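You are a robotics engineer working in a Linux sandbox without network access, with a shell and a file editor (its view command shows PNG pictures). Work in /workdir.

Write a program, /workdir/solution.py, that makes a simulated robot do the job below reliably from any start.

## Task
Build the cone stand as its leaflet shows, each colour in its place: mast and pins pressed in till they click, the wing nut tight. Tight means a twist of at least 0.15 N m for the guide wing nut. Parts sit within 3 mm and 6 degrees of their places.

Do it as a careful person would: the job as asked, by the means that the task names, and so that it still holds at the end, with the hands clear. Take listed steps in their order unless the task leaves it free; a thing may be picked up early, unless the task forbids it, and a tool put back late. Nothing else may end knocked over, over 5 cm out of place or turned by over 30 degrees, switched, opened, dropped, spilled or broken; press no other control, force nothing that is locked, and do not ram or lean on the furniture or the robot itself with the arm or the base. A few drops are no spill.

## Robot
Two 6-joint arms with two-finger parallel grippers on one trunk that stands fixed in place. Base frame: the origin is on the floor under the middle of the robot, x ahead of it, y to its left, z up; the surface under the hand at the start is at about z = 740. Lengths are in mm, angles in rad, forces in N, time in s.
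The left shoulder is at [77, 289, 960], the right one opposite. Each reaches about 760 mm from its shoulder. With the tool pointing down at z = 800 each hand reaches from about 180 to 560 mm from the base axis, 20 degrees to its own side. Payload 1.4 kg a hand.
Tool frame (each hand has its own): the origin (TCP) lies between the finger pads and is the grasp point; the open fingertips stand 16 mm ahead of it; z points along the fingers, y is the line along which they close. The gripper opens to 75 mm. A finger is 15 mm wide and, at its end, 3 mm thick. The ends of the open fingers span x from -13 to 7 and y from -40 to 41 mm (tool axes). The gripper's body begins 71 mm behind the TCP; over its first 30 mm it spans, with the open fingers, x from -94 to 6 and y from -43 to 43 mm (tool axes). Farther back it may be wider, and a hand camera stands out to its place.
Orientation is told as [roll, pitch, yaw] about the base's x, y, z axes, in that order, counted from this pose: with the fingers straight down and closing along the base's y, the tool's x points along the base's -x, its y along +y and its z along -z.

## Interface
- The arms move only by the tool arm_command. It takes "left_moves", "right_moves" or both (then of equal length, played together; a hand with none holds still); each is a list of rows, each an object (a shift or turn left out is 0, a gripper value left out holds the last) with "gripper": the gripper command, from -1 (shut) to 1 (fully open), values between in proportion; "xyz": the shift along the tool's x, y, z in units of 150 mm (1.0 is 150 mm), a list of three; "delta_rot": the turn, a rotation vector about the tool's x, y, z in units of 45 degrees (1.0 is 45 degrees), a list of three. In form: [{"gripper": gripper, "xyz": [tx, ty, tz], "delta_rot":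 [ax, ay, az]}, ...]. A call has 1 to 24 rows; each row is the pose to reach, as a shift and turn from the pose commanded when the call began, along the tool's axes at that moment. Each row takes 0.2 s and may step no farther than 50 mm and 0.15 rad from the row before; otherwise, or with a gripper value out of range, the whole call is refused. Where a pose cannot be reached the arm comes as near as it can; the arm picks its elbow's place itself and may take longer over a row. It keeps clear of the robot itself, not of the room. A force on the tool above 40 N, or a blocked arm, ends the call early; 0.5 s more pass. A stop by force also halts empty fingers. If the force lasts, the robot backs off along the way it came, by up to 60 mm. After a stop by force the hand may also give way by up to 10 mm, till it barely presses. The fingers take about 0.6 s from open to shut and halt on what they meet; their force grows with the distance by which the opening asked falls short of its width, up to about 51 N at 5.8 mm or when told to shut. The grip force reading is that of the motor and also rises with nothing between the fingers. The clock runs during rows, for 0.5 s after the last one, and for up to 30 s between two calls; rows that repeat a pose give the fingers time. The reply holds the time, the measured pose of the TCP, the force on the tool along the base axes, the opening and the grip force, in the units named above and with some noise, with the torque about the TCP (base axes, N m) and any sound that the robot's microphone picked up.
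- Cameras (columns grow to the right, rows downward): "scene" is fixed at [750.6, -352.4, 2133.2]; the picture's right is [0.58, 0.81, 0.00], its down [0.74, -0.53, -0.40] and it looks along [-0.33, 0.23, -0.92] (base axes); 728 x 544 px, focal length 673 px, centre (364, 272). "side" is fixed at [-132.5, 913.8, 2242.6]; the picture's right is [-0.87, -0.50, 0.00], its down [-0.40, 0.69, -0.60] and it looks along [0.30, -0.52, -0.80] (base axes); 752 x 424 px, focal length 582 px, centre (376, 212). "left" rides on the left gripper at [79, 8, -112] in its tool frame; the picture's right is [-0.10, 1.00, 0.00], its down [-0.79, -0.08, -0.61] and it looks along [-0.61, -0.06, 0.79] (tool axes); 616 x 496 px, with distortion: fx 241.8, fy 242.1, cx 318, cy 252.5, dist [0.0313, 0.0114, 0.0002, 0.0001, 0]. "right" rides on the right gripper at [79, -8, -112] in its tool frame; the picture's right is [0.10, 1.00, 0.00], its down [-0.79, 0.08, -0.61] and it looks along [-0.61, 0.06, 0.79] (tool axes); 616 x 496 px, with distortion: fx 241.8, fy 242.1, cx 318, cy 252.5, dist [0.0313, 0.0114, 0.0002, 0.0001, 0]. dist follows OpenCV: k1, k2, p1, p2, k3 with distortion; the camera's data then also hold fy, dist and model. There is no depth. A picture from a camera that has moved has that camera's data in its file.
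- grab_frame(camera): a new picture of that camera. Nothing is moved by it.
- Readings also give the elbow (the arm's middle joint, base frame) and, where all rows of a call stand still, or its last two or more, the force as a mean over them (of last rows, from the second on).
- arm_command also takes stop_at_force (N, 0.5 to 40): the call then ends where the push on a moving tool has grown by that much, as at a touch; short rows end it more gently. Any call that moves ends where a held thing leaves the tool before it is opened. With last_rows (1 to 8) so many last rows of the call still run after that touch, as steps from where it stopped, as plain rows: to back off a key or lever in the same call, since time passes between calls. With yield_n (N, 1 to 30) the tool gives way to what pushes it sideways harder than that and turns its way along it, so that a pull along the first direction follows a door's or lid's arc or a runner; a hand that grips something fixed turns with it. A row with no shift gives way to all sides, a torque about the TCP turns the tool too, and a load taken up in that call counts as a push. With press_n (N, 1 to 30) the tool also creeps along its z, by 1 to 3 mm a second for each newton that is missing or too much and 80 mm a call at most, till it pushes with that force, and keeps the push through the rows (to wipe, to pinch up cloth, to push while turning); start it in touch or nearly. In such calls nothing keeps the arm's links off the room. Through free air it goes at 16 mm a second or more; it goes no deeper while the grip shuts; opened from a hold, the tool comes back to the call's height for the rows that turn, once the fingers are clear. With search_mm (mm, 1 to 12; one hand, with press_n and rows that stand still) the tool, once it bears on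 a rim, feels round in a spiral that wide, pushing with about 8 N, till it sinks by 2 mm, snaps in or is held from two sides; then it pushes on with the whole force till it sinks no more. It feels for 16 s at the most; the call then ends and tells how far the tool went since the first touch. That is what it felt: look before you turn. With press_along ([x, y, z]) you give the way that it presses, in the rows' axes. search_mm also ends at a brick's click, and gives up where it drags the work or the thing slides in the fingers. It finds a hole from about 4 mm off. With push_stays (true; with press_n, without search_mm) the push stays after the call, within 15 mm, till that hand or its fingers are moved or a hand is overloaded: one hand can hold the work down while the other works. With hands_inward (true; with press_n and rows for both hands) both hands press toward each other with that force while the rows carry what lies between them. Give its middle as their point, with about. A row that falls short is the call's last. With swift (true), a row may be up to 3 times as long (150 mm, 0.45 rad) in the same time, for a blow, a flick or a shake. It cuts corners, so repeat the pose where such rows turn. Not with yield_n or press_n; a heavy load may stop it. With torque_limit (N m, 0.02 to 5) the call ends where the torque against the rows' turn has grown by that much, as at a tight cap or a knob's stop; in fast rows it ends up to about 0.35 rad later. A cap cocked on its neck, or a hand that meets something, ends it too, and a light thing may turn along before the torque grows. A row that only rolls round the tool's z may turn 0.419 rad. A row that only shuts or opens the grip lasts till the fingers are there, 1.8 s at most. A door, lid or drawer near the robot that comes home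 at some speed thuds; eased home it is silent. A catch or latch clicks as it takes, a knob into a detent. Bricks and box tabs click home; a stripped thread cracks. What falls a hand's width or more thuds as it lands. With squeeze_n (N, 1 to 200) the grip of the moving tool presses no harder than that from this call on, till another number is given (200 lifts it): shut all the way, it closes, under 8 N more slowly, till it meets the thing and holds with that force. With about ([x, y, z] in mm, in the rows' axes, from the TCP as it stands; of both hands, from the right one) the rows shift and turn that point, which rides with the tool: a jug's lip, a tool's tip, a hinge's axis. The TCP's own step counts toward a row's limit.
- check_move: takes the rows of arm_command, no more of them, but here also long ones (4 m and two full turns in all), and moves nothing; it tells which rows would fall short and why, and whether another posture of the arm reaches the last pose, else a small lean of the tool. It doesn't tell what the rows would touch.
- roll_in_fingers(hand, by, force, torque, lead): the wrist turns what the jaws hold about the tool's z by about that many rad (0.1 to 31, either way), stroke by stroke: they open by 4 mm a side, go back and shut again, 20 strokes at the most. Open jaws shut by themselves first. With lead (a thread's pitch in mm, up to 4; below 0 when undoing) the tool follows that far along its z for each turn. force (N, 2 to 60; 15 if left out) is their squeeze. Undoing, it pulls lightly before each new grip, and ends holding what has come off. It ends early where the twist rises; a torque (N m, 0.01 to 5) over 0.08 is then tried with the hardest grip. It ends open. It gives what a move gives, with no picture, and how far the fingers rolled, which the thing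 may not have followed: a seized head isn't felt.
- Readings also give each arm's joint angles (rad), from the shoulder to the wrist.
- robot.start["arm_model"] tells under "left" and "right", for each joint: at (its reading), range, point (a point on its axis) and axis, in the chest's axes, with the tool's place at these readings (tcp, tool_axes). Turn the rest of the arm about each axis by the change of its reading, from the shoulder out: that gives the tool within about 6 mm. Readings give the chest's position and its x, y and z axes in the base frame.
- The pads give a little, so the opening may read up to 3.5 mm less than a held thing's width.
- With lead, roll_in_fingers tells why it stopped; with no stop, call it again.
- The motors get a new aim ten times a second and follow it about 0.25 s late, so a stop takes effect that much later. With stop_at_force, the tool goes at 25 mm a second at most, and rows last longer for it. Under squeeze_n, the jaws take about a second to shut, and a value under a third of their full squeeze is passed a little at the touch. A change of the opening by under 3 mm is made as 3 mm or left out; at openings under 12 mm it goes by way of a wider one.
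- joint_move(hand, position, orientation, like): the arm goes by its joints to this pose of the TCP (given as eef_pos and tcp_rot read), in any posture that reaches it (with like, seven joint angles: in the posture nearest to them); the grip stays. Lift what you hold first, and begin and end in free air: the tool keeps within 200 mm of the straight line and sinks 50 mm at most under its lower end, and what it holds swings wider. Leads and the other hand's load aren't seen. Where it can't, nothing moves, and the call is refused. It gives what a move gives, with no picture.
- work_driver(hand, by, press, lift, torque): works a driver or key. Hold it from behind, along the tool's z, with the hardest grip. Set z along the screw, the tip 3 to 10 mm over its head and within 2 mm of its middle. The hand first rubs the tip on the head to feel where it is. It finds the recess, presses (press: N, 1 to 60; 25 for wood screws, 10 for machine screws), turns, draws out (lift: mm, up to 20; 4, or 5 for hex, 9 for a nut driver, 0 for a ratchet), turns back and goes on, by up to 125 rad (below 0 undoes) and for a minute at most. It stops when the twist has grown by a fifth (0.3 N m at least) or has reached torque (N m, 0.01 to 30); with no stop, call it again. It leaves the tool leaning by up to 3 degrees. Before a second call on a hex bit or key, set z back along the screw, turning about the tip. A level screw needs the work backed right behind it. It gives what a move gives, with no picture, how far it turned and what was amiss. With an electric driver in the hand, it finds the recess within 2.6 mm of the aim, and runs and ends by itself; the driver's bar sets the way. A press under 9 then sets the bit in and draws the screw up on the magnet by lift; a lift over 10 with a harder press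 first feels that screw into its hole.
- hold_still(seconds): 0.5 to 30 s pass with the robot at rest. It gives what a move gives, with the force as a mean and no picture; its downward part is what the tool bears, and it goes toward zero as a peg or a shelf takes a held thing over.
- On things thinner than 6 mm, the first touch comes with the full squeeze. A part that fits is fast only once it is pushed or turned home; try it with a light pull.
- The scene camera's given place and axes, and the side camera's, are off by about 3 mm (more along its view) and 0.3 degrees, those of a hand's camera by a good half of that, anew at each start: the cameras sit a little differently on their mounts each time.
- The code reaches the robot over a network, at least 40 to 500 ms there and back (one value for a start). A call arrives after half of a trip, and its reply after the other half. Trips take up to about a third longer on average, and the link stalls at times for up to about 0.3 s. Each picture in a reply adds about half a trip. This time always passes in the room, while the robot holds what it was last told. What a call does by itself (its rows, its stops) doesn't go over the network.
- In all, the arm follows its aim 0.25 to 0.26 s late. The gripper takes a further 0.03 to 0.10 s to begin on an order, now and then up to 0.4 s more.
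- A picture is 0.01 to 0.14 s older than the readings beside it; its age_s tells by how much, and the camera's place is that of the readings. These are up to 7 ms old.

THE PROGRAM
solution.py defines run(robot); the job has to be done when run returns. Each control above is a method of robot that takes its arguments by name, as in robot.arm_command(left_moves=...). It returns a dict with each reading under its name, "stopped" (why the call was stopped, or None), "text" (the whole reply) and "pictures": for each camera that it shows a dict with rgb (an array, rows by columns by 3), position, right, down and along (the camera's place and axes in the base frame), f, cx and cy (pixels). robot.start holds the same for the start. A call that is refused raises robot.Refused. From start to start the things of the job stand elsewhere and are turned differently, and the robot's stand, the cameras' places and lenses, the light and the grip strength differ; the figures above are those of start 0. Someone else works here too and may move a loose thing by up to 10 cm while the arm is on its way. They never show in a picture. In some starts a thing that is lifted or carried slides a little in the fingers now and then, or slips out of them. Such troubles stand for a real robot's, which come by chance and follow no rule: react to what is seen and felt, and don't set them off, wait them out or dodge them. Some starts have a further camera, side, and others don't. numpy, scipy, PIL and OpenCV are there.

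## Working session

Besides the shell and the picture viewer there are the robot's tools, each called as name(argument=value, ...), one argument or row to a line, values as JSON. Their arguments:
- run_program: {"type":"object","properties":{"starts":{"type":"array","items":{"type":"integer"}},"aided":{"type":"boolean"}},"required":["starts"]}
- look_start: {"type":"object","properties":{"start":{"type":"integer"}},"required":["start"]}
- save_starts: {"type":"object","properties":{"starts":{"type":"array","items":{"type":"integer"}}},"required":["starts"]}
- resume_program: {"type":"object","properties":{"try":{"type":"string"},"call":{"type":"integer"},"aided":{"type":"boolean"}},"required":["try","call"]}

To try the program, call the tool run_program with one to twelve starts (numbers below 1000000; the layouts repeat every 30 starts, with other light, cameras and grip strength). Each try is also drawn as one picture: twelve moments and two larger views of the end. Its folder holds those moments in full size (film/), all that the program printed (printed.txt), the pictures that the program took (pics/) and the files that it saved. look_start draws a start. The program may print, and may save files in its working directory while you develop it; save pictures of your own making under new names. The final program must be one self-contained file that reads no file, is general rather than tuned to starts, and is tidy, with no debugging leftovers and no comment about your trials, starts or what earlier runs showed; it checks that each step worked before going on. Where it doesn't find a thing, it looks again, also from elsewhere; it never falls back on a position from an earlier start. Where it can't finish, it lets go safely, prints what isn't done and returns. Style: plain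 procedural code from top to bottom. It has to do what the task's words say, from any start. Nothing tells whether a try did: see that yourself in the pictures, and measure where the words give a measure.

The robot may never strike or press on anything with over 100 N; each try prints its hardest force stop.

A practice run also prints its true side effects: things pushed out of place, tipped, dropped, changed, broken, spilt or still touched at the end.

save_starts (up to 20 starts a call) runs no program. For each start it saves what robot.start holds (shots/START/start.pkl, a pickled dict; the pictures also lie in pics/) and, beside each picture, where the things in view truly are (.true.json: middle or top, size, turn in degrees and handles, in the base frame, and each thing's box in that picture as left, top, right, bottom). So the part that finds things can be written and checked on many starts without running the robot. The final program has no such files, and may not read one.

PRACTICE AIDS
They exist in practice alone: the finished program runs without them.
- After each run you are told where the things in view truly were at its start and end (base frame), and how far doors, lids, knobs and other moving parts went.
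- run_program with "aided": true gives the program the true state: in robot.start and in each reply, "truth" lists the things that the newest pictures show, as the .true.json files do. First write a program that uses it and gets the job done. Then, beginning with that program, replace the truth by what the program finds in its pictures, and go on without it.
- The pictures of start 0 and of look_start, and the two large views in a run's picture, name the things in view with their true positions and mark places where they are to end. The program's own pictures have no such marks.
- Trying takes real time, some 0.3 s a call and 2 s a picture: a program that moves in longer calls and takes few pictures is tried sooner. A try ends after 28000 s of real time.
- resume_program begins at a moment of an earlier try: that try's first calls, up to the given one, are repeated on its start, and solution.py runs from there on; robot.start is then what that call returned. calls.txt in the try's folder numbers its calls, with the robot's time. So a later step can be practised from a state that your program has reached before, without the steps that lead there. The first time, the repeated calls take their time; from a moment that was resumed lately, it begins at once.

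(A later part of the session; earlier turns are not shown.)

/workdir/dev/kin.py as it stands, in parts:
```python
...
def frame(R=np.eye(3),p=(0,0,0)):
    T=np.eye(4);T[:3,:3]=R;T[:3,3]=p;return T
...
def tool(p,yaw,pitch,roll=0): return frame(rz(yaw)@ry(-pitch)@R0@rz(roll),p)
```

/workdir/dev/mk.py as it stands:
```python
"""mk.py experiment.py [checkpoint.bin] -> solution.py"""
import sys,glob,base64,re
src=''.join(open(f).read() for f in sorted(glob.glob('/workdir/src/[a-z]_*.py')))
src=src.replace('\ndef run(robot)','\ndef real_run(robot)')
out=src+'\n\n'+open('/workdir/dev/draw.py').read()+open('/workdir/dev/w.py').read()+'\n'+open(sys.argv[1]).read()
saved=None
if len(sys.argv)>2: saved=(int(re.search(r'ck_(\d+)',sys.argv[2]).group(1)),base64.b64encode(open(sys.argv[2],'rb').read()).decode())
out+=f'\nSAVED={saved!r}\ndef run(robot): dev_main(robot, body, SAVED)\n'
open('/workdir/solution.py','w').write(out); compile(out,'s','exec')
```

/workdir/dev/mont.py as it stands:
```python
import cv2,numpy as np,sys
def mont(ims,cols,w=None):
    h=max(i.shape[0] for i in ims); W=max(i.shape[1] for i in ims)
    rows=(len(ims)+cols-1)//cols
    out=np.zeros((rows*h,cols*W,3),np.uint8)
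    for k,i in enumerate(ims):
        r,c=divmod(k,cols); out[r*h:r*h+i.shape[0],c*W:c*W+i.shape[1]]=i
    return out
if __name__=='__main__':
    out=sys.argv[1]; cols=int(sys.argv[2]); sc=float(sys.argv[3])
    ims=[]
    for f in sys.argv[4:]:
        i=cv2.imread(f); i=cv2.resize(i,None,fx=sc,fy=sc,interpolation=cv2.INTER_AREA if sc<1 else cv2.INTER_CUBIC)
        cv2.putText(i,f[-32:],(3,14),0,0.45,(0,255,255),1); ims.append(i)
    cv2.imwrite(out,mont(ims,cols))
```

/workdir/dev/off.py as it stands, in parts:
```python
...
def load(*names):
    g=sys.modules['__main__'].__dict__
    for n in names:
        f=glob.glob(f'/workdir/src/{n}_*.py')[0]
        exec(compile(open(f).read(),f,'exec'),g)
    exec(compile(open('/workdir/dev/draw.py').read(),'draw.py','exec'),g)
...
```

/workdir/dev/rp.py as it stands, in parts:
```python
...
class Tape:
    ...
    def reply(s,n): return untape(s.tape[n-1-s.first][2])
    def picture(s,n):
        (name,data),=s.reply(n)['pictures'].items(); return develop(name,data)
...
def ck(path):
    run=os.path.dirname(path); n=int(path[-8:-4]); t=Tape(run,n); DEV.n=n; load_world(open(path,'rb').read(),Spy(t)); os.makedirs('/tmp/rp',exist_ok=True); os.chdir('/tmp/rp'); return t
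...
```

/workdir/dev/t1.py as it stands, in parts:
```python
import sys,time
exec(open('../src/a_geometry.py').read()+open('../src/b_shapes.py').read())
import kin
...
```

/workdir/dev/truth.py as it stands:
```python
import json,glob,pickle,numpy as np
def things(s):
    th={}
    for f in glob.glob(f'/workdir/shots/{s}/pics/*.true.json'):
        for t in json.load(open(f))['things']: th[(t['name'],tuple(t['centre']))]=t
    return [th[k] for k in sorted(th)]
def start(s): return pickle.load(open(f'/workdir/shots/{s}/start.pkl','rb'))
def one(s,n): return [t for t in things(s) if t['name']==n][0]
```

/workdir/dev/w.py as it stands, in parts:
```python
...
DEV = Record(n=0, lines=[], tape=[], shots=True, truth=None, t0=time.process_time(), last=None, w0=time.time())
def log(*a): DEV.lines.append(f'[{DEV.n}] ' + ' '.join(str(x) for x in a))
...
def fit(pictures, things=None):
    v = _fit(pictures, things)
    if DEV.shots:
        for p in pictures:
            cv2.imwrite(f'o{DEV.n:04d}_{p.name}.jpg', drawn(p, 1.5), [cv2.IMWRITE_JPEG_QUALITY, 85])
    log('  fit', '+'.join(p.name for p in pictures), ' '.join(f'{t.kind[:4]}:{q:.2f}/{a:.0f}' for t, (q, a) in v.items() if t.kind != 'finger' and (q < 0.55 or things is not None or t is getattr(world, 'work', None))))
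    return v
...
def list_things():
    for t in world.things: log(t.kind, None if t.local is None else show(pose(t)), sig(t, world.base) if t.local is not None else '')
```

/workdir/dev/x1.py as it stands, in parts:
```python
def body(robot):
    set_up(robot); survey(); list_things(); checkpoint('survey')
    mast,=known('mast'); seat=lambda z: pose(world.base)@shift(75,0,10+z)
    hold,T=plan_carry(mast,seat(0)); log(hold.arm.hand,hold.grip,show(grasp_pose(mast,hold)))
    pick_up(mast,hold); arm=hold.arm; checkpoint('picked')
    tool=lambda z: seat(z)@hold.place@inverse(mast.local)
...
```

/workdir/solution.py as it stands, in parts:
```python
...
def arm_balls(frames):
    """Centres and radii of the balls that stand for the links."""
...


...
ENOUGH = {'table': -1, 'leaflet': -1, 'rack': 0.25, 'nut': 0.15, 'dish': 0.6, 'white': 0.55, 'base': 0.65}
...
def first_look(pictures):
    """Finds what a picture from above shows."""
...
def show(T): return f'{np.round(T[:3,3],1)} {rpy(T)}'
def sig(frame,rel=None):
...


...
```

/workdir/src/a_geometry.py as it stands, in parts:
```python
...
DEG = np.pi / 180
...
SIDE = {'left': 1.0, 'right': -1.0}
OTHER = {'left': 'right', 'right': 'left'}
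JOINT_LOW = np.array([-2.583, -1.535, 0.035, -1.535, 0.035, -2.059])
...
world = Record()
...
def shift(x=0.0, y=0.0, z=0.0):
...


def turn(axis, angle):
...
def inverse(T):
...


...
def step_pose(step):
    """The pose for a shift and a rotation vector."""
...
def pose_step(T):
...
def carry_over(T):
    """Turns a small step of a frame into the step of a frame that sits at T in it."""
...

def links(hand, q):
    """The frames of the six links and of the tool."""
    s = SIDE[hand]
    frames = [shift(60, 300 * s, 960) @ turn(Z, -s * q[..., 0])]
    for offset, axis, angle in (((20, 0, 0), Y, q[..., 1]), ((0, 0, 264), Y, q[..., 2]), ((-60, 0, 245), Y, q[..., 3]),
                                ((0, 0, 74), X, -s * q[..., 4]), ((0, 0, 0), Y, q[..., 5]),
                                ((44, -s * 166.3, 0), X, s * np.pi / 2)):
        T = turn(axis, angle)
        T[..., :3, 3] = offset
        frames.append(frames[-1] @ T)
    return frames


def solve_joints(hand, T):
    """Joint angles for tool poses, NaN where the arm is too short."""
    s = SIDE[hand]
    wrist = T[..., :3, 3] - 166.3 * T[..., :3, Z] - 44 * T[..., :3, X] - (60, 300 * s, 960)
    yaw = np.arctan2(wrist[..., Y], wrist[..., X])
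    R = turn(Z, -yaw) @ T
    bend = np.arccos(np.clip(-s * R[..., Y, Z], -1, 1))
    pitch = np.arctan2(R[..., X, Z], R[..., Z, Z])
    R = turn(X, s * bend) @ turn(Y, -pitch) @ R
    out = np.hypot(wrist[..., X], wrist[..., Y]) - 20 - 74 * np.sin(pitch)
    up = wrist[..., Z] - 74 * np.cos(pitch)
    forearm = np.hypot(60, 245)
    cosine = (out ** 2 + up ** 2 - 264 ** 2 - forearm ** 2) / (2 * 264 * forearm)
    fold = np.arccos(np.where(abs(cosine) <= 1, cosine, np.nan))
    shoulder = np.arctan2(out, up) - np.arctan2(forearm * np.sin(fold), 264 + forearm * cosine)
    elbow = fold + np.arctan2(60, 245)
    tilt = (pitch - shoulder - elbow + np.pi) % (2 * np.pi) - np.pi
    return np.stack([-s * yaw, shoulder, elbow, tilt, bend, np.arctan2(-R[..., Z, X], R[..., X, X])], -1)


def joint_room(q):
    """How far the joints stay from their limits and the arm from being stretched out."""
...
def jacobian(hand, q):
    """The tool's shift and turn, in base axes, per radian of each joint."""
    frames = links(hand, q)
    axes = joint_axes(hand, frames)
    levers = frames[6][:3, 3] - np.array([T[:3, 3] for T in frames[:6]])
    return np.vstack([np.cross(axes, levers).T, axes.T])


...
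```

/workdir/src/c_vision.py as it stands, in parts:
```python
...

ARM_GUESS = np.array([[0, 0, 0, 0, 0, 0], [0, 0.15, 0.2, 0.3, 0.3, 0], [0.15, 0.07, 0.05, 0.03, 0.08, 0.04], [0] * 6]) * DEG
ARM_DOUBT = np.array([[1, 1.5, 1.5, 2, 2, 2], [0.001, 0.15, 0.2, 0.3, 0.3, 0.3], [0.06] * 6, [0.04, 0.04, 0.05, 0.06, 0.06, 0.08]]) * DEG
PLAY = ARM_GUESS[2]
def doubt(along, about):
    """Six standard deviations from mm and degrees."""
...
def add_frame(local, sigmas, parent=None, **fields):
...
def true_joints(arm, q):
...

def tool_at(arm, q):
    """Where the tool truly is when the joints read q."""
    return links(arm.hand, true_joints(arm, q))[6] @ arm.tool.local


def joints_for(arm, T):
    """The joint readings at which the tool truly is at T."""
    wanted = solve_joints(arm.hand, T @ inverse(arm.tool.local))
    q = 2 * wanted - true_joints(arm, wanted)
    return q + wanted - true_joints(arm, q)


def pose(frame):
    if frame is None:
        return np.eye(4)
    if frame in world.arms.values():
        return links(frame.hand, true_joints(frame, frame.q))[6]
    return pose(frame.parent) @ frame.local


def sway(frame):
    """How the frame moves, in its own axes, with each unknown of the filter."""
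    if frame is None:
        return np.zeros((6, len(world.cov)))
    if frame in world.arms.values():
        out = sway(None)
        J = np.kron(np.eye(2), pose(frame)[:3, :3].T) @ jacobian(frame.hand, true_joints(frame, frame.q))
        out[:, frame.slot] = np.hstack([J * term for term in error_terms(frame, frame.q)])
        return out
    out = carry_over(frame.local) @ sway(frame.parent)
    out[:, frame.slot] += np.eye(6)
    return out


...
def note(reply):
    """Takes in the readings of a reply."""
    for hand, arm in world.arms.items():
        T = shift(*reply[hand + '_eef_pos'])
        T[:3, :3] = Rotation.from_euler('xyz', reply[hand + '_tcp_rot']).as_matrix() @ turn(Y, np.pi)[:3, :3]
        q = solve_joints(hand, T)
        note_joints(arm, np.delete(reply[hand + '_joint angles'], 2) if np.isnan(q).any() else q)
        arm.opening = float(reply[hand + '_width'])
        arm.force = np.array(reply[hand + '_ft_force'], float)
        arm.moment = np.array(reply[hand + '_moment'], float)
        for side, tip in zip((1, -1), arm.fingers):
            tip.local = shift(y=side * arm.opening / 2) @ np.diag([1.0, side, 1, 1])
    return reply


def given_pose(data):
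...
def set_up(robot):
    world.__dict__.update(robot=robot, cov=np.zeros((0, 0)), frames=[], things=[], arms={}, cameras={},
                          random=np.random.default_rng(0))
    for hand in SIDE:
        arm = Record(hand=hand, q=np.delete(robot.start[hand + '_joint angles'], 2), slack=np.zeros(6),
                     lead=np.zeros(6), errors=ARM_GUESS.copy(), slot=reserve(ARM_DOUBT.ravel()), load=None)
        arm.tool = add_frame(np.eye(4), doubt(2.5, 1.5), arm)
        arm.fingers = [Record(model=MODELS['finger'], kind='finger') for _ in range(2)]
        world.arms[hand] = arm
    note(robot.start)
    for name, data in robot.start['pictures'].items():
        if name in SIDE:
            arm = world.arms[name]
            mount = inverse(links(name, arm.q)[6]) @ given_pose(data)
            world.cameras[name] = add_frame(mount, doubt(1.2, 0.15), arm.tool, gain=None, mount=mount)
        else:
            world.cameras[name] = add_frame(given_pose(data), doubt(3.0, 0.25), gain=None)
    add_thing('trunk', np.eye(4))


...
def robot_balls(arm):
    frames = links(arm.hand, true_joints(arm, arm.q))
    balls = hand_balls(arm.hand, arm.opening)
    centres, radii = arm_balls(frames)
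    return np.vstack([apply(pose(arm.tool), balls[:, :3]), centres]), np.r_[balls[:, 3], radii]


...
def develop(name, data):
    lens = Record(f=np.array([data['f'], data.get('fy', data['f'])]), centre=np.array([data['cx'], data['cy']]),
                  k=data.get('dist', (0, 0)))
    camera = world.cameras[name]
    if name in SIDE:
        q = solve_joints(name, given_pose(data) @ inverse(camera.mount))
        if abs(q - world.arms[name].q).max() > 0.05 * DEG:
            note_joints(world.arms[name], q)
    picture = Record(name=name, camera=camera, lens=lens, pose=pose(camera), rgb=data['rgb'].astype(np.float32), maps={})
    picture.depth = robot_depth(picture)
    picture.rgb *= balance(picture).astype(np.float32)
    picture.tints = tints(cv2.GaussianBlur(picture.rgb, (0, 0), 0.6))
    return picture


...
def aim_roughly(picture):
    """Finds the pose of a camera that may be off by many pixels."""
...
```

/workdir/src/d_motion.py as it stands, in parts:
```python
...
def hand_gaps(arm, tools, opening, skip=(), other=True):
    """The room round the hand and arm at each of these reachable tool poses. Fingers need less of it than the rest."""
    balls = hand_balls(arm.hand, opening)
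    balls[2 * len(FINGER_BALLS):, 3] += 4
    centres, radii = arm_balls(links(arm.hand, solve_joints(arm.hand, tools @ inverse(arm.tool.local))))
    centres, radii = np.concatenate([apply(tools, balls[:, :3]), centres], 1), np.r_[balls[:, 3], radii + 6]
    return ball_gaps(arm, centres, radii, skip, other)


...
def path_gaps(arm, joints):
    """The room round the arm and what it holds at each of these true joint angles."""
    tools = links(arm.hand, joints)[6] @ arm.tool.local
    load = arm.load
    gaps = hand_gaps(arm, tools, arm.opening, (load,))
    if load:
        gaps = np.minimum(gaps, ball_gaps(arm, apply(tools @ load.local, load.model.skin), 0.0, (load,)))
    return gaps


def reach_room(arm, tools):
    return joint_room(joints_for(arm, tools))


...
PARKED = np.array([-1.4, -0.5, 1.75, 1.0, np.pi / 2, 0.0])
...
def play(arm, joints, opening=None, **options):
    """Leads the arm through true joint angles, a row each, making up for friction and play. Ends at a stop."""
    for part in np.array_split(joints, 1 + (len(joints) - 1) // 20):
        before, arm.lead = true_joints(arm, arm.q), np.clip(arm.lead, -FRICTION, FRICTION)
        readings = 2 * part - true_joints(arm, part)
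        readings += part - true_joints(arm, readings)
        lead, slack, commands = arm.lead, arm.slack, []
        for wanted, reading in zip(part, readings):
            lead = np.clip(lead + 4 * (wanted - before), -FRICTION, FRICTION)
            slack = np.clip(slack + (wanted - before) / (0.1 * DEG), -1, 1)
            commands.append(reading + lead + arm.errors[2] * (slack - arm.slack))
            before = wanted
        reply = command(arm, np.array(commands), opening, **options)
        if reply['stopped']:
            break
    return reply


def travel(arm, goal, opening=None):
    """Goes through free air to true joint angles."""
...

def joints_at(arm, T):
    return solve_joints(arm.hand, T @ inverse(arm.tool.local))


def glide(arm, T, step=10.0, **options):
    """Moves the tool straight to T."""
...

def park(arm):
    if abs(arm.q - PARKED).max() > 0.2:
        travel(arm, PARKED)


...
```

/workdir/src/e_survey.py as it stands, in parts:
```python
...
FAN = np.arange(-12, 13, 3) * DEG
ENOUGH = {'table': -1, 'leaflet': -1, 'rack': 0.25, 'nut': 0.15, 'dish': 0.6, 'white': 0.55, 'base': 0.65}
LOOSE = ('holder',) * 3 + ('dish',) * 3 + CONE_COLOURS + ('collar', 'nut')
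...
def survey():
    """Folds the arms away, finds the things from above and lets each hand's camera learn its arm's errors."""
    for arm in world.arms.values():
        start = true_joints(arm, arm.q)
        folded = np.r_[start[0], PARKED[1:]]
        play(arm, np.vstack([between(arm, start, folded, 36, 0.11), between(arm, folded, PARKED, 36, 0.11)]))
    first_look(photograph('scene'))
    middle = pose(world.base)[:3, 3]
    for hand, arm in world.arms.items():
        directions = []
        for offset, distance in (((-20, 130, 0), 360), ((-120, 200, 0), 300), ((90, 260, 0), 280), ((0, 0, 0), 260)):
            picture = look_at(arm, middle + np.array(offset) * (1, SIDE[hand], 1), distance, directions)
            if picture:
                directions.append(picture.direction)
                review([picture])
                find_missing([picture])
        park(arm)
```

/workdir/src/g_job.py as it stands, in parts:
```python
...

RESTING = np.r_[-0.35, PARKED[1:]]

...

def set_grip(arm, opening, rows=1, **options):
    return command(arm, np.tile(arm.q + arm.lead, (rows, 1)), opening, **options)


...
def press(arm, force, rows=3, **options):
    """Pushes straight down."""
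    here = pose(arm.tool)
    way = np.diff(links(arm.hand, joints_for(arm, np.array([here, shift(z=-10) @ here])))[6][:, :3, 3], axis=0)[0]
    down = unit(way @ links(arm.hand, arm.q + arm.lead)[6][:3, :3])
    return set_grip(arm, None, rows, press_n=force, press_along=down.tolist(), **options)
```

```bash
cd /workdir; python3 - <<'E'
def sub(p,pairs):
    s=open(p).read()
    for a,b in pairs:
        assert s.count(a)==1,(p,a,s.count(a)); s=s.replace(a,b)
    open(p,'w').write(s)
sub('src/a_geometry.py',[
('''def links(hand, q):
    """The frames of the six links and of the tool."""
    s = SIDE[hand]
    frames = [shift(60, 300 * s, 960) @ turn(Z, -s * q[..., 0])]''','''def links(hand, q, shoulder=np.eye(4)):
    """The frames of the six links and of the tool."""
    s = SIDE[hand]
    frames = [shoulder @ turn(Z, -s * q[..., 0])]'''),
('"""Joint angles for tool poses, NaN where the arm is too short."""','"""Joint angles for tool poses given in the shoulder\'s frame, NaN where the arm is too short."""'),
(' - 44 * T[..., :3, X] - (60, 300 * s, 960)',' - 44 * T[..., :3, X]'),
("in base axes, per radian","in the shoulder's axes, per radian"),
("OTHER = {","SHOULDER = {'left': (60.0, 300.0, 960.0), 'right': (60.0, -300.0, 960.0)}\nOTHER = {"),
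])
sub('src/c_vision.py',[
("[0, 0.15, 0.2, 0.3, 0.3, 0], [0.15, 0.07, 0.05, 0.03, 0.08, 0.04]","[0, 0.1, 0.05, 0.4, 0.7, 0], [0.15, 0.06, 0.04, 0.03, 0.08, 0.04]"),
("[[1, 1.5, 1.5, 2, 2, 2], [0.001, 0.15, 0.2, 0.3, 0.3, 0.3], [0.06] * 6, [0.04, 0.04, 0.05, 0.06, 0.06, 0.08]]","[[0.8, 1, 1, 2, 2, 2], [0.001, 0.1, 0.15, 0.3, 0.5, 0.3], [0.06] * 6, [0.05, 0.05, 0.06, 0.08, 0.08, 0.08]]"),
('''def tool_at(arm, q):
    """Where the tool truly is when the joints read q."""
    return links(arm.hand, true_joints(arm, q))[6] @ arm.tool.local


def joints_for(arm, T):
    """The joint readings at which the tool truly is at T."""
    wanted = solve_joints(arm.hand, T @ inverse(arm.tool.local))
    q = 2 * wanted - true_joints(arm, wanted)
    return q + wanted - true_joints(arm, q)
''','''def readings_for(arm, joints):
    """What the joints read when they truly stand at these angles."""
    q = 2 * joints - true_joints(arm, joints)
    return q + joints - true_joints(arm, q)


def true_links(arm, joints):
    return links(arm.hand, joints, arm.shoulder.local)


def joints_at(arm, T):
    """The true joint angles that put the tool at T."""
    return solve_joints(arm.hand, inverse(arm.shoulder.local) @ T @ inverse(arm.tool.local))
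'''),
("        return links(frame.hand, true_joints(frame, frame.q))[6]","        return true_links(frame, true_joints(frame, frame.q))[6]"),
('''        out = sway(None)
        J = np.kron(np.eye(2), pose(frame)[:3, :3].T) @ jacobian(frame.hand, true_joints(frame, frame.q))
''','''        local = inverse(frame.shoulder.local) @ pose(frame)
        out = carry_over(local) @ sway(frame.shoulder)
        J = np.kron(np.eye(2), local[:3, :3].T) @ jacobian(frame.hand, true_joints(frame, frame.q))
'''),
("        T = shift(*reply[hand + '_eef_pos'])\n","        T = shift(*np.subtract(reply[hand + '_eef_pos'], SHOULDER[hand]))\n"),
("        arm.tool = add_frame(np.eye(4), doubt(2.5, 1.5), arm)\n","        arm.shoulder = add_frame(shift(*SHOULDER[hand]), doubt(6.0, 0.7))\n        arm.tool = add_frame(np.eye(4), doubt(2.5, 0.8), arm)\n"),
("mount = inverse(links(name, arm.q)[6]) @ given_pose(data)","mount = inverse(true_links(arm, arm.q)[6]) @ given_pose(data)"),
("    frames = links(arm.hand, true_joints(arm, arm.q))\n    balls","    frames = true_links(arm, true_joints(arm, arm.q))\n    balls"),
("q = solve_joints(name, given_pose(data) @ inverse(camera.mount))","q = solve_joints(name, inverse(shift(*SHOULDER[name])) @ given_pose(data) @ inverse(camera.mount))"),
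])
sub('src/d_motion.py',[
("arm_balls(links(arm.hand, solve_joints(arm.hand, tools @ inverse(arm.tool.local))))","arm_balls(true_links(arm, joints_at(arm, tools)))"),
("    tools = links(arm.hand, joints)[6] @ arm.tool.local\n    load","    tools = true_links(arm, joints)[6] @ arm.tool.local\n    load"),
("joint_room(joints_for(arm, tools))","joint_room(readings_for(arm, joints_at(arm, tools)))"),
('''        readings = 2 * part - true_joints(arm, part)
        readings += part - true_joints(arm, readings)
''',''),
("zip(part, readings)","zip(part, readings_for(arm, part))"),
('''def joints_at(arm, T):
    return solve_joints(arm.hand, T @ inverse(arm.tool.local))


''',''),
])
sub('src/g_job.py',[("joints_for(arm, np.array([here, shift(z=-10) @ here]))","readings_for(arm, joints_at(arm, np.array([here, shift(z=-10) @ here])))")])
E
cat > dev/c13.py <<'E'
import sys; sys.path.insert(0,'/workdir/dev'); import rp
t=Tape(sys.argv[1]); DEV.shots=False; set_up(t); os.chdir('/tmp/rp')
ENOUGH['nut']=2
for n in range(1,len(t.tape)+1):
    name,k,r=t.tape[n-1]
    if name!='grab_frame': note(r); continue
    p=t.picture(n)
    if p.name=='scene': t0=time.time(); first_look([p]); print(time.time()-t0); continue
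    rows=sway(p.camera); C=rows@world.cov@rows.T; pre=p.pose; s0=sig(p.camera,world.base)
    aim_roughly(p); v=fit([p]); d=pose_step(inverse(pre)@p.pose)
    q=sum(a*b for x,(a,b) in v.items() if x.kind!='finger')/sum(b for x,(a,b) in v.items() if x.kind!='finger')
    if n<20 or n%3==0: print(n,p.name,'q %.2f'%q,s0,d/doubt(1,1),pose(world.base)[:3,3])
for a in world.arms.values(): print(show(a.shoulder.local),show(a.tool.local)); print(a.errors/DEG)
DEV.lines.clear(); list_things(); out()
E
OMP_NUM_THREADS=1 python3 dev/c13.py /workdir/runs/015_start0
```

```text
20.237053394317627
8 left q 0.84 [11.25 10.11 11.11  2.85  2.41  2.31] [ 1.52 -1.93 -7.48 -4.09 -1.23  0.37] [397.62 -73.61 739.99]
10 left q 0.83 [2.21 2.3  1.9  0.38 0.36 0.36] [ 1.03  2.34 -2.59 -0.05  0.11  0.2 ] [397.51 -70.77 739.99]
12 left q 0.85 [1.91 1.95 2.05 0.36 0.28 0.32] [-1.76  1.06 -1.03  0.13 -0.05  0.13] [397.12 -71.45 739.98]
14 left q 0.86 [1.64 1.58 1.37 0.32 0.25 0.25] [ 0.21 -0.63 -0.52  0.11 -0.16  0.22] [396.68 -71.52 739.98]
16 left q 0.85 [1.44 1.23 1.22 0.27 0.25 0.2 ] [-0.03 -0.65  0.18  0.08  0.3  -0.1 ] [397.14 -71.53 739.99]
18 left q 0.81 [1.3  1.26 0.88 0.22 0.19 0.14] [-0.06 -0.48 -0.37 -0.05  0.16 -0.1 ] [397.13 -71.61 739.98]
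24 left q 0.86 [1.33 1.21 0.69 0.24 0.2  0.17] [-0.17 -0.01  0.05  0.04  0.15 -0.03] [396.79 -72.2  739.98]
30 left q 0.82 [0.74 0.79 0.62 0.17 0.15 0.13] [ 0.35 -0.06 -0.07  0.02  0.19  0.04] [396.96 -72.19 740.  ]
36 left q 0.79 [1.13 1.07 0.7  0.18 0.19 0.16] [ 0.11 -0.84 -0.05 -0.13  0.09  0.09] [397.03 -72.33 740.02]
42 left q 0.80 [0.79 0.82 0.58 0.18 0.15 0.13] [ 0.38  0.43  0.45 -0.02  0.02 -0.04] [397.25 -72.51 740.01]
48 left q 0.84 [0.84 0.79 0.69 0.14 0.13 0.13] [ 0.14  0.12  0.03 -0.02  0.1  -0.01] [397.32 -72.22 740.02]
54 left q 0.83 [0.71 0.7  0.61 0.14 0.14 0.15] [-0.8  -0.14 -0.2  -0.01 -0.02 -0.1 ] [397.61 -72.52 740.04]
63 right q 0.81 [9.9  9.41 9.61 2.67 2.41 2.44] [ 8.19  2.76 -5.03 -0.21 -0.17  1.81] [397.   -73.21 740.03]
69 right q 0.81 [1.16 0.83 0.95 0.32 0.21 0.27] [ 0.48  0.23  0.69 -0.19 -0.05 -0.15] [395.66 -72.26 740.04]
75 right q 0.77 [1.22 1.07 1.06 0.15 0.15 0.2 ] [ 0.33 -0.23  0.48 -0.06  0.08  0.07] [395.65 -72.46 740.05]
81 right q 0.79 [0.94 0.81 0.6  0.12 0.13 0.15] [ 2.18  1.19  1.    0.06  0.02 -0.07] [395.21 -71.18 740.03]
87 right q 0.80 [0.62 0.6  0.58 0.15 0.13 0.12] [-0.3   0.46  1.2   0.07  0.09 -0.02] [396.15 -70.38 740.04]
93 right q 0.79 [0.46 0.53 0.5  0.13 0.11 0.1 ] [ 0.27  0.01  0.41 -0.13  0.17  0.01] [396.17 -70.42 740.02]
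99 right q 0.81 [0.66 0.57 0.5  0.11 0.11 0.16] [ 0.04  0.02  0.04  0.03 -0.05  0.01] [395.92 -70.46 739.98]
108 right q 0.86 [0.54 0.47 0.52 0.11 0.11 0.12] [-0.    0.07  0.15  0.01  0.    0.02] [395.9 -70.4 740. ]
114 right q 0.85 [0.56 0.5  0.42 0.12 0.1  0.14] [-0.13 -0.12 -0.05  0.01  0.   -0.03] [396.21 -70.41 740.  ]
[ 44.2 310.1 959.9] [-0.  -1.2  0.2] [-1.  -0.   1.6] [-0.  -0.3  0.1]
[[-0.21  0.41  0.15 -3.03 -1.48 -0.86]
 [ 0.    0.05  0.04  0.27  1.09 -0.  ]
 [ 0.15  0.03  0.03  0.03  0.08  0.02]
 [-0.    0.    0.   -0.    0.    0.  ]]
[  58.8 -292.3  955.7] [-0.1 -0.8 -0.2] [-0.8  0.4  1.1] [ 0.  -0.4  0.1]
[[-0.29  0.28 -0.4   1.67 -1.15  0.74]
 [ 0.    0.04 -0.03  0.39  0.86  0.  ]
 [ 0.18  0.06  0.04  0.05  0.1   0.06]
 [ 0.    0.    0.02  0.01  0.   -0.01]]
[0] trunk [0. 0. 0.] [0. 0. 0.] [1.87 1.5  0.42 0.05 0.06 0.21]
[0] base [396.2 -70.4 740. ] [-0.1 -0.3  2.5] [0. 0. 0. 0. 0. 0.]
[0] table [148.6 338.9 740. ] [ 0.   0.  -0.2] [2.06 2.07 0.47 0.16 0.16 1.  ]
[0] neighbours [148.6 338.9 740. ] [ 0.   0.  -0.2] [2.06 2.07 0.47 0.16 0.16 1.  ]
[0] leaflet [555.5 -66.5 742. ] [ 0.   0.  -8.3] [2.01 2.02 0.22 0.16 0.16 1.  ]
[0] board [ 331.1 -395.4  740.1] [-0.1 -0.  -5.6] [0.28 0.16 0.31 0.08 0.07 0.06]
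[0] rack [252.3 -86.4 739.5] [-0.2  0.4 -0. ] [0.1  0.16 0.18 0.09 0.08 0.06]
[0] mast [200.7  41.  757. ] [89.8  0.3 -0.2] [0.17 0.27 0.26 0.08 0.07 0.15]
[0] guide [320.3 -86.5 752.1] [-0.1  0.1 -0.1] [0.09 0.13 0.15 0.1  0.09 0.06]
[0] holder [ 562.4 -355.3  740. ] [0.1 0.3 1.2] [0.31 0.23 0.32 0.15 0.15 4.43]
[0] holder [ 199.7 -289.5  748.7] [ 0.4  0.5 -6.4] [0.28 0.3  0.31 0.32 0.26 3.64]
[0] holder [ 195.5 -463.5  748.7] [ 0.3  0.6 -8.2] [0.4  0.38 0.45 0.41 0.31 2.53]
[0] dish [348.4 147.4 739.7] [ 0.  -0.  -1.5] [0.2  0.14 0.22 0.14 0.13 3.29]
[0] dish [467.1 138.2 739.7] [ 0.  -0.   2.1] [0.21 0.14 0.21 0.14 0.14 3.3 ]
[0] dish [231.  125.8 739.8] [ 0.1 -0.   4.9] [0.2  0.18 0.27 0.13 0.13 3.29]
[0] gold [366.6 251.4 740.2] [ 0.1 -0.2  7.1] [0.32 0.23 0.3  0.12 0.11 2.34]
[0] blue [568.1 274.1 740.2] [ 0.  -0.  -0.6] [0.36 0.28 0.34 0.12 0.13 2.35]
[0] white [227.5 236.9 740.3] [-0.2  0.   1.1] [0.29 0.27 0.34 0.12 0.1  2.34]
[0] collar [ 259.  -226.2  740.2] [ 0.  -0.  -2.7] [0.17 0.18 0.23 0.15 0.16 0.37]
[0] nut None 
[0] pin [ 465.5 -408.5  762.1] [-0.2 -0.1 -5.6] [0.34 0.25 0.35 0.33 0.29 0.7 ]
[0] pin [ 459.  -476.5  762.2] [-0.4 -0.2 -5.6] [0.41 0.33 0.42 0.39 0.32 0.7 ]
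[0] pin [ 472.2 -340.8  761.9] [ 0.  -0.2 -5.6] [0.29 0.22 0.29 0.23 0.25 0.7 ]
[0] pad [ 294.1 -464.   757.6] [-0.1  0.2 -5.6] [0.34 0.26 0.41 0.37 0.33 0.7 ]
[0] pad [ 301.1 -392.3  757.6] [-0.2  0.3 -5.6] [0.29 0.2  0.34 0.37 0.33 0.7 ]
[0] pad [ 308.1 -320.6  757.5] [-0.1  0.4 -5.6] [0.23 0.17 0.28 0.35 0.3  0.7 ]
[0] washer [ 221.4 -384.6  757. ] [-0.1 -0.3 -5.6] [0.3  0.27 0.4  0.63 0.63 0.7 ]
```

```bash
cd /workdir; python3 - <<'E'
exec(open('/dev/stdin').read()) if 0 else None
def sub(p,pairs):
    s=open(p).read()
    for a,b in pairs:
        assert s.count(a)==1,(p,a,s.count(a)); s=s.replace(a,b)
    open(p,'w').write(s)
open('dev/sub.py','w').write('''def sub(p,*pairs):
    p='/workdir/src/'+[f for f in __import__('os').listdir('/workdir/src') if f.startswith(p)][0] if len(p)==1 else p
    s=open(p).read()
    for a,b in zip(pairs[::2],pairs[1::2]):
        assert s.count(a)==1,(p,a,s.count(a)); s=s.replace(a,b)
    open(p,'w').write(s)
''')
sub('src/e_survey.py',[("'nut': 0.15","'nut': 0.4"),
("""    for hand, arm in world.arms.items():
        directions = []
        for offset, distance in (((-20, 130, 0), 360), ((-120, 200, 0), 300), ((90, 260, 0), 280), ((0, 0, 0), 260)):
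""","""    for hand, arm in world.arms.items():
        make_way(arm)
        directions = []
        for offset, distance in (((-20, 130, 0), 360), ((60, 240, 0), 280), ((-120, 100, 0), 260)):
"""),("        park(arm)\n","")])
sub('src/d_motion.py',[("""def park(arm):
    if abs(arm.q - PARKED).max() > 0.2:
        travel(arm, PARKED)
""",'''def rest(arm, swing=-0.35):
    """Folds the arm up, swung outward at least so far."""
    if arm.q[0] > swing + 0.1 or abs(arm.q - PARKED)[1:].max() > 0.2:
        travel(arm, np.r_[swing, PARKED[1:]])


def make_way(arm):
    rest(world.arms[OTHER[arm.hand]])
''')])
s=open('src/g_job.py').read(); a=s.index('RESTING ='); b=s.index('def set_grip'); open('src/g_job.py','w').write(s[:a]+s[b:])
E
grep -n "rest\b" src/*.py | grep -v "rests" | cut -c1-150 | head -20; sed -i 's/def rest(arm/def fold(arm/; s/    rest(world.arms/    fold(world.arms/' src/d_motion.py; python3 dev/mk.py dev/x1.py
```

```text
src/b_shapes.py:221:    """The fingers, then the rest of the hand, in the tool's frame."""
src/c_vision.py:53:    """What each row of an arm's errors is multiplied by: offset, sag, play, the rest."""
src/c_vision.py:146:    rest = slice(arm.slot.stop - 6, arm.slot.stop)
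src/c_vision.py:148:    world.cov[rest] *= kept[:, None]
src/c_vision.py:149:    world.cov[:, rest] *= kept
src/c_vision.py:150:    world.cov[rest, rest] += np.diag((1 - kept ** 2) * ARM_DOUBT[3] ** 2)
src/c_vision.py:239:    nearest = np.clip(np.sum(rays * (shape.middle - eyes), 1) / np.sum(rays * rays, 1), 0, 1)
src/c_vision.py:240:    close = np.linalg.norm(eyes + rays * nearest[:, None] - shape.middle, axis=1) < shape.radius
src/c_vision.py:503:    """Offsets and strengths of the three clearest edges along each normal."""
src/c_vision.py:667:        period = 2 * np.pi / (1 if abs(rest[Z, Z]) < 0.999 else shape.repeats or 1e9)
src/c_vision.py:669:        lying = shift(z=-apply(rest @ centred, shape.skin)[:, Z].min() - 30 * (thing.kind == 'table')) @ rest @ centred
src/c_vision.py:685:            found += [(scores[i], poses[i], rest, height) for i in np.argsort(-scores)[:3 + 40 // len(turns)]]
src/c_vision.py:687:    for _, T, rest, height in sorted(found, key=lambda entry: -entry[0]):
src/c_vision.py:689:            chosen.append((T, rest, height))
src/c_vision.py:698:def settle_guess(thing, pictures, T, rest, height, pitch):
src/d_motion.py:16:    """The room round the hand and arm at each of these reachable tool poses. Fingers need less of it than the rest."""
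src/d_motion.py:175:def rest(arm, swing=-0.35):
src/d_motion.py:182:    rest(world.arms[OTHER[arm.hand]])
src/f_grasp.py:94:            for yaw in yaws[:len(yaws) // (shape.repeats or 1) if rest is UPRIGHT else None]:
src/f_grasp.py:95:                T = laid_down(thing, shift(*spot) @ turn(Z, yaw) @ rest @ shift(*-shape.middle))
```

run_program(
  starts=[0],
)

```text
start 0: the program ran to its end; ended at 120 s after 42 calls; force stops 0; side effects: cs mast is still touched; picture: runs/016_start0/film.png
truly, at the start (base frame, mm): stand base middle [431.0, -78.0, 762.0], turned -87.0 degrees; cone dish middle [235.0, 117.0, 748.0], turned 106.0 degrees; felt pad middle [313.0, -329.0, 760.0], turned 175.0 degrees; cone holder middle [568.0, -363.0, 765.0], turned -36.0 degrees; topstitch cone middle [370.0, 242.0, 798.0], turned -61.0 degrees; cone dish middle [352.0, 139.0, 748.0], turned -178.0 degrees; felt pad middle [307.0, -401.0, 760.0], turned 175.0 degrees; cone holder middle [205.0, -298.0, 773.0], turned -157.0 degrees; topstitch cone middle [570.0, 265.0, 798.0], turned -121.0 degrees; cone dish middle [471.0, 130.0, 748.0], turned 180.0 degrees; felt pad middle [300.0, -472.0, 760.0], turned 175.0 degrees; cone holder middle [201.0, -472.0, 773.0], turned 108.0 degrees; topstitch cone middle [231.0, 228.0, 798.0], turned 128.0 degrees; mast collar middle [264.0, -235.0, 747.0], turned -93.0 degrees; thread guide middle [289.0, -95.0, 758.0], turned -90.0 degrees; brass washer middle [227.0, -393.0, 758.0], turned 175.0 degrees
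truly, at the end (base frame, mm): stand base middle [431.0, -78.0, 762.0], turned -87.0 degrees; cone dish middle [235.0, 117.0, 748.0], turned 106.0 degrees; felt pad middle [313.0, -329.0, 760.0], turned 175.0 degrees; cone holder middle [568.0, -363.0, 765.0], turned -36.0 degrees; topstitch cone middle [370.0, 242.0, 798.0], turned -61.0 degrees; cone dish middle [352.0, 139.0, 748.0], turned -178.0 degrees; felt pad middle [307.0, -401.0, 760.0], turned 175.0 degrees; cone holder middle [205.0, -298.0, 773.0], turned -157.0 degrees; topstitch cone middle [570.0, 265.0, 798.0], turned -121.0 degrees; cone dish middle [471.0, 130.0, 748.0], turned 180.0 degrees; felt pad middle [300.0, -472.0, 760.0], turned 175.0 degrees; cone holder middle [201.0, -472.0, 773.0], turned 108.0 degrees; topstitch cone middle [231.0, 228.0, 798.0], turned 128.0 degrees; mast collar middle [264.0, -235.0, 747.0], turned -93.0 degrees; thread guide middle [289.0, -95.0, 758.0], turned -90.0 degrees; brass washer middle [227.0, -393.0, 758.0], turned 175.0 degrees
```

```bash
cd /workdir; awk '/CHECKPOINT survey/{f=1} f' runs/016_start0/log.txt | cut -c1-200
```

```text
[21] CHECKPOINT survey cpu 36 wall 164
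[21] left 5 [206.3 -58.5 764. ] [-171.8   -9.7   88. ]
[22]     r 12  t 88.7 [311.9, -392.6, 1145.0] F [1.9, 0.1, 0.4] M [0.03, 0.0, 0.01] w 74.9 0.0
[23]     l 12  t 91.9 [393.4, 133.8, 997.7] F [-0.7, 0.1, -0.9] M [0.05, -0.05, 0.07] w 28.6 0.1
[24]     l 11  t 94.8 [214.9, -60.9, 814.4] F [-3.2, 5.5, -0.3] M [-0.04, -0.05, -0.03] w 28.6 0.1
[25]   fit left mast:0.71/157
[25] moved [-0.3  0.1 -0.1] [ 0. -0.  0.] off [ -0.7  -0.8 -41.7] [-0.2  0.2  0.2] [0.37 0.71 0.39 0.19 0.16 0.24]
[26]     l 4  t 96.9 [213.4, -60.5, 792.0] F [0.0, -1.3, 0.7] M [0.04, -0.03, -0.05] w 28.6 0.0
[27]   fit left mast:0.79/144
[27] moved [0.6 0.4 0.1] [-0.  0.  0.] off [ -3.4   1.1 -19.7] [-0.1 -0.2  0.1] [0.32 0.62 0.36 0.18 0.14 0.22]
[28]     l 4  t 99.0 [209.1, -51.8, 773.0] F [0.2, -1.7, 1.1] M [0.05, -0.02, -0.05] w 28.6 0.0
[29]   fit left mast:0.80/125
[29] moved [-0. -0.  0.] [ 0.  0. -0.] off [ 2.4 -0.3  1.4] [0.1 0.3 0.1] [0.28 0.57 0.32 0.18 0.13 0.22]
[30]     l 2  t 100.7 [207.4, -49.3, 769.9] F [0.0, 2.3, 0.8] M [0.08, 0.02, 0.02] w 28.6 0.1
[30] off [ 4.2 -1.1  5.1] [ 0.5  1.2 -0. ]
[31]     l 1 {'squeeze_n': 200} t 101.8 [207.4, -49.2, 770.0] F [-0.8, 3.9, 1.3] M [0.02, -0.02, -0.05] w 9.6 50.9
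[32]     l 6  t 103.7 [205.8, -43.1, 784.9] F [-0.1, -0.1, -2.7] M [0.02, -0.05, -0.04] w 9.6 50.7
[33] home 0.44858932664970236
[33]   fit left mast:0.76/58
[33] in hand [-4.6  0.1 -5.1] [ 0.4 -0.4  0. ] [1.99 0.33 0.51 0.21 1.15 0.81]
[33] CHECKPOINT picked cpu 37 wall 205
[34]     l 17  t 108.8 [349.2, -127.0, 915.2] F [5.2, -5.2, -0.9] M [0.05, -0.03, 0.07] w 9.4 50.9
[35]     l 16  t 112.8 [483.0, -73.7, 895.8] F [-3.5, 1.5, 0.5] M [0.06, 0.09, 0.07] w 9.4 51.1
[36] home 0.37134366021408083
[36]   fit left mast:0.83/57
[36] in hand [-4.1 -0.  -5.3] [0.7 0.8 0.2] [1.86 0.32 0.43 0.19 1.11 0.84]
[36] rel [-0.2 -2.1 60.6] [-0.6  0.3 -0.1] [1.93 0.48 0.6  0.2  1.11 0.85]
[37]     l 5  t 115.3 [485.3, -73.4, 881.6] F [-1.7, 0.0, 0.4] M [0.01, 0.03, 0.06] w 9.4 50.8
[38] home 0.40032062130924595
[38]   fit left mast:0.82/57
[38] in hand [-5.  -0.  -5.1] [0.7 0.1 0.1] [1.82 0.32 0.41 0.19 1.11 0.86]
[38] rel [ 1.6  1.2 47.4] [ 0.2 -0.6 -0.2] [1.86 0.43 0.55 0.19 1.11 0.87]
[39]     l 4  t 117.7 [484.2, -75.0, 871.8] F [1.1, 0.2, 2.0] M [0.0, 0.09, -0.03] w 9.4 51.7
[40] home 0.35946436372977364
[40]   fit left mast:0.82/57
[40] in hand [-4.9 -0.  -5.2] [0.5 0.8 0.1] [1.79 0.32 0.4  0.19 1.11 0.88]
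[40] rel [-1.2  2.4 37.8] [0.7 0.6 0.1] [1.81 0.34 0.46 0.19 1.11 0.89]
[41]     l 2  t 119.6 [482.9, -74.7, 868.9] F [-3.2, 1.6, 0.7] M [0.04, -0.03, 0.03] w 9.4 51.2
[42] home 0.28693395028328456
[42]   fit left mast:0.81/57
[42] in hand [-5.1 -0.  -5.6] [0.5 1.1 0.2] [1.64 0.3  0.36 0.17 1.03 0.88]
[42] rel [-0.5 -0.  35.1] [ 0.4  0.3 -0.3] [1.64 0.31 0.41 0.17 1.03 0.89]
[42] CHECKPOINT hover cpu 40 wall 253
[42] CHECKPOINT end cpu 40 wall 253
```

```bash
cd /workdir; cat > dev/c14.py <<'E'
import sys; sys.path.insert(0,'/workdir/dev'); import rp
t=Tape(sys.argv[1]); lo=int(sys.argv[2]); hi=int(sys.argv[3]); set_up(t)
def reading(r,h):
    T=shift(*np.subtract(r[h+'_eef_pos'],SHOULDER[h])); T[:3,:3]=Rotation.from_euler('xyz',r[h+'_tcp_rot']).as_matrix()@turn(Y,np.pi)[:3,:3]; return T
cmd={h:reading(t.start,h) for h in SIDE}; last={h:solve_joints(h,cmd[h]) for h in SIDE}
for n,(name,k,r) in enumerate(t.tape,1):
    if name=='grab_frame' and k['camera'] in SIDE:
        h=k['camera']; q=solve_joints(h,inverse(shift(*SHOULDER[h]))@given_pose(r['pictures'][h])@inverse(world.cameras[h].mount))
        if lo<=n<=hi: print(n,'   pic creep',(q-last[h])/DEG)
        last[h]=q
    for h in SIDE:
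        if h+'_moves' in k:
            c0=solve_joints(h,cmd[h])
            row=k[h+'_moves'][-1]; cmd[h]=cmd[h]@step_pose(np.r_[np.array(row['xyz'])*150,np.array(row['delta_rot'])*np.pi/4])
            q=solve_joints(h,reading(r,h)); c=solve_joints(h,cmd[h])
            if lo<=n<=hi: print(n,h[0],'dcmd',(c-c0)/DEG,'dq',(q-last[h])/DEG,'lead',(c-q)/DEG)
            last[h]=q
E
OMP_NUM_THREADS=1 python3 dev/c14.py runs/016_start0 23 42
```

```text
23 l dcmd [ 48.48  48.76 -22.95   9.66  -3.17 -13.77] dq [ 47.57  47.28 -22.31   9.92  -3.03 -13.42] lead [ 0.38  1.13 -1.2   0.43 -0.19 -0.2 ]
24 l dcmd [ 40.12  40.43 -20.34   8.69  -2.18 -11.36] dq [ 40.54  40.3  -19.88   8.19  -1.99 -10.92] lead [-0.05  1.26 -1.66  0.93 -0.38 -0.63]
25    pic creep [ 0.03  0.01 -0.03 -0.04 -0.09  0.01]
26 l dcmd [ 0.03  0.24  5.53 -5.92 -0.31  0.95] dq [ 0.03  1.05  3.11 -4.47 -0.14  0.23] lead [-0.08  0.44  0.79 -0.48 -0.46  0.08]
27    pic creep [ 0.01 -0.02 -0.02  0.01 -0.09 -0.  ]
28 l dcmd [ 0.38  0.01  4.55 -4.38 -0.04  0.25] dq [ 0.09 -0.06  5.   -4.35  0.08  0.04] lead [ 0.19  0.53  0.36 -0.52 -0.49  0.28]
29    pic creep [ 0.   -0.14  0.19 -0.12 -0.08  0.06]
30 l dcmd [ 0.05  0.81 -0.83  0.9  -0.05  0.18] dq [ 0.04  0.92 -0.52  0.69  0.    0.08] lead [ 0.19  0.56 -0.14 -0.19 -0.46  0.33]
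31 l dcmd [0. 0. 0. 0. 0. 0.] dq [-0.04  0.06 -0.1   0.12 -0.05  0.08] lead [ 0.23  0.51 -0.04 -0.31 -0.41  0.25]
32 l dcmd [-0.33 -3.12 -1.09  4.19  0.07 -0.26] dq [-0.08 -1.16 -0.57  3.42  0.05 -0.13] lead [-0.02 -1.45 -0.56  0.47 -0.39  0.12]
33    pic creep [ 0.04 -0.11  0.16 -0.16 -0.1   0.12]
34 l dcmd [-21.52 -30.46  30.88 -62.98 -29.15  10.49] dq [-21.13 -30.35  29.48 -60.78 -28.27  10.06] lead [-0.46 -1.45  0.68 -1.57 -1.16  0.44]
35 l dcmd [-19.21  15.94   2.4  -43.64 -25.05  -1.49] dq [-19.34  14.17   4.16 -44.43 -25.16  -0.18] lead [-0.32  0.33 -1.08 -0.78 -1.04 -0.87]
36    pic creep [-0.04  0.    0.02 -0.15 -0.19  0.16]
37 l dcmd [-0.08  2.36  0.94 -3.63  0.02 -0.05] dq [-0.1   2.26 -0.07 -2.26 -0.02 -0.89] lead [-0.26  0.42 -0.09 -2.   -0.8  -0.19]
38    pic creep [-0.    0.03  0.05 -0.26 -0.12  0.22]
39 l dcmd [ 0.6   1.08  0.18  0.41  1.   -1.39] dq [ 0.29  1.16 -0.05 -0.3   0.38 -1.18] lead [ 0.05  0.31  0.1  -1.03 -0.06 -0.62]
40    pic creep [-0.02 -0.1   0.13 -0.1  -0.13  0.14]
41 l dcmd [-0.25  0.71  0.17 -2.09 -1.21  1.84] dq [-0.09  0.77  0.26 -1.87 -0.46  0.98] lead [-0.08  0.36 -0.13 -1.16 -0.68  0.1 ]
42    pic creep [-0.02  0.01 -0.06 -0.   -0.19  0.1 ]
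```

```bash
cd /workdir; ls runs/008* runs/009*; tail -40 runs/009_start*/solution.py | cut -c1-200; cat dev/c8.py dev/c9.py | cut -c1-220 | head -70; python3 - <<'E'
import pickle
s,_,t=pickle.load(open('/workdir/runs/016_start0/tape.pkl','rb'))
print({k:v for k,v in t[26][2]['pictures']['left'].items() if k!='rgb'})
print(t[25][2]['text'])
E
```

```text
runs/008_start0:
calls.txt
film
film.png
log.pkl
pics
printed.txt
solution.py

runs/008_start13:
calls.txt
film
film.png
log.pkl
pics
printed.txt
solution.py

runs/008_start3:
calls.txt
film
film.png
log.pkl
pics
printed.txt
solution.py

runs/009_start0:
calls.txt
film
film.png
log.pkl
pics
printed.txt
solution.py

runs/009_start13:
calls.txt
film
film.png
log.pkl
pics
printed.txt
solution.py
from ba import *
from plot import plot
from mont import mont
np.set_printoptions(precision=2,suppress=True,linewidth=170)
ims={}
for s in (0,13):
    L=pickle.load(open(f'../runs/009_start{s}/log.pkl','rb'))
    C=np.array([e['qs'][-1] for e in L]);tg=np.array([e['tag'] for e in L])
    QJ=np.array([np.delete(e['r']['right_joint angles'],2) for e in L]);n=np.arange(len(L))
    Q=np.array([ik('right',toolT(e['r'],'right')) for e in L])
    P=np.array([e['r']['right_eef_pos'] for e in L]);PC=np.array([fk('right',c)[:3,3] for c in C]);PJ=np.array([fk('right',c)[:3,3] for c in QJ])
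    print((P-PJ).std(0))
    for j in range(3): ims[j,s]=plot([(n[:60],np.degrees(Q-Q[0])[:60,j+1]),(n[:60],np.degrees(QJ-Q[0])[:60,j+1])],900,240,f'J{j+2} ik, reading')
    for j in range(3): ims[j+3,s]=plot([(n,(PC-P)[:,j])],900,240,f'xyz{j} lag')
cv2.imwrite('m1.png',mont([ims[k] for k in sorted(ims)],2))
from ba import *
from truth import *
def tri(obs):
    A=np.zeros((3,3));b=np.zeros(3)
    for s,c,u,v in obs:
        p=start(s)['pictures'][c];C=camT(p);d=unit(C[:3,:3]@np.array([(u/1.3-.5-p['cx'])/p['f'],(v/1.3-.5-p['cy'])/p['f'],1]));M=np.eye(3)-np.outer(d,d);A+=M;b+=M@C[:3,3]
    return np.linalg.solve(A,b).round()
print(tri([(7,'side',456,360),(19,'side',387,429),(0,'scene',219,415),(15,'side',331,303)]))
print(tri([(7,'side',112,411),(19,'side',38,501),(0,'scene',139,316),(15,'side',221,254)]))
print(tri([(7,'side',456,433),(15,'side',331,325)]))
print('post',tri([(7,'side',166,254),(19,'side',110,277),(0,'scene',371,201),(15,'side',378,160)]))
from cam import rect
from mont import mont
ims=[]
for s,c,h in((7,'side','right'),(19,'side','right'),(15,'side','right'),(0,'scene','right')):
    st=start(s);p=st['pictures'][c];T=toolT(st,h)
    if c=='side' and s!=15: ims.append(rect(p,camT(p),T[:3,3],-T[:3,0],T[:3,2],(-120,160),(-330,30),2,grid=20))
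    elif s==15: ims.append(rect(p,camT(p),T[:3,3]-60*T[:3,0],T[:3,1],T[:3,2],(-140,140),(-330,30),2,grid=20))
cv2.imwrite('m1.png',mont(ims,3))
{'position': array([239.4,  -6.6, 915.4]), 'right': array([ 0.9816, -0.0975, -0.1641]), 'down': array([-0.0149, -0.8964,  0.443 ]), 'along': array([-0.1903, -0.4325, -0.8813]), 'f': 241.8, 'cx': 318.0, 'cy': 252.5, 'fy': 242.1, 'dist': array([0.0313, 0.0114, 0.0002, 0.0001, 0.    ]), 'model': 'radial', 'age_s': 0.052}
t: 96.9
left_eef_pos: [213.4, -60.5, 792.0]
left_tcp_rot: [-0.148, 0.206, -1.602]
left_ft_force: [0.0, -1.3, 0.7]
left_moment: [0.04, -0.03, -0.05]
left_width: 28.6
left_finger_force: 0.0
left_joint angles: [1.19, 1.051, 0.0, 1.063, 1.274, 1.517, -0.405]
left_elbow: [152.9, 68.9, 1091.0]
right_eef_pos: [311.8, -392.6, 1145.1]
right_tcp_rot: [-0.039, -0.92, -0.323]
right_ft_force: [1.2, 1.5, -2.6]
right_moment: [-0.02, -0.04, -0.02]
right_width: 74.9
right_finger_force: 0.0
right_joint angles: [-0.333, -0.511, 0.0, 1.758, 0.976, 1.6, -0.007]
right_elbow: [-43.0, -264.2, 1190.2]
left joints allow a turn about the tool's z of: [0.0, -2.443]
chest position: [0.1, -0.2, 960.1]
chest axes: [[1.0, 0.0, 0.0], [0.0, 1.0, 0.0], [0.0, 0.0, 1.0]]tail: option used in invalid context -- 4
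```

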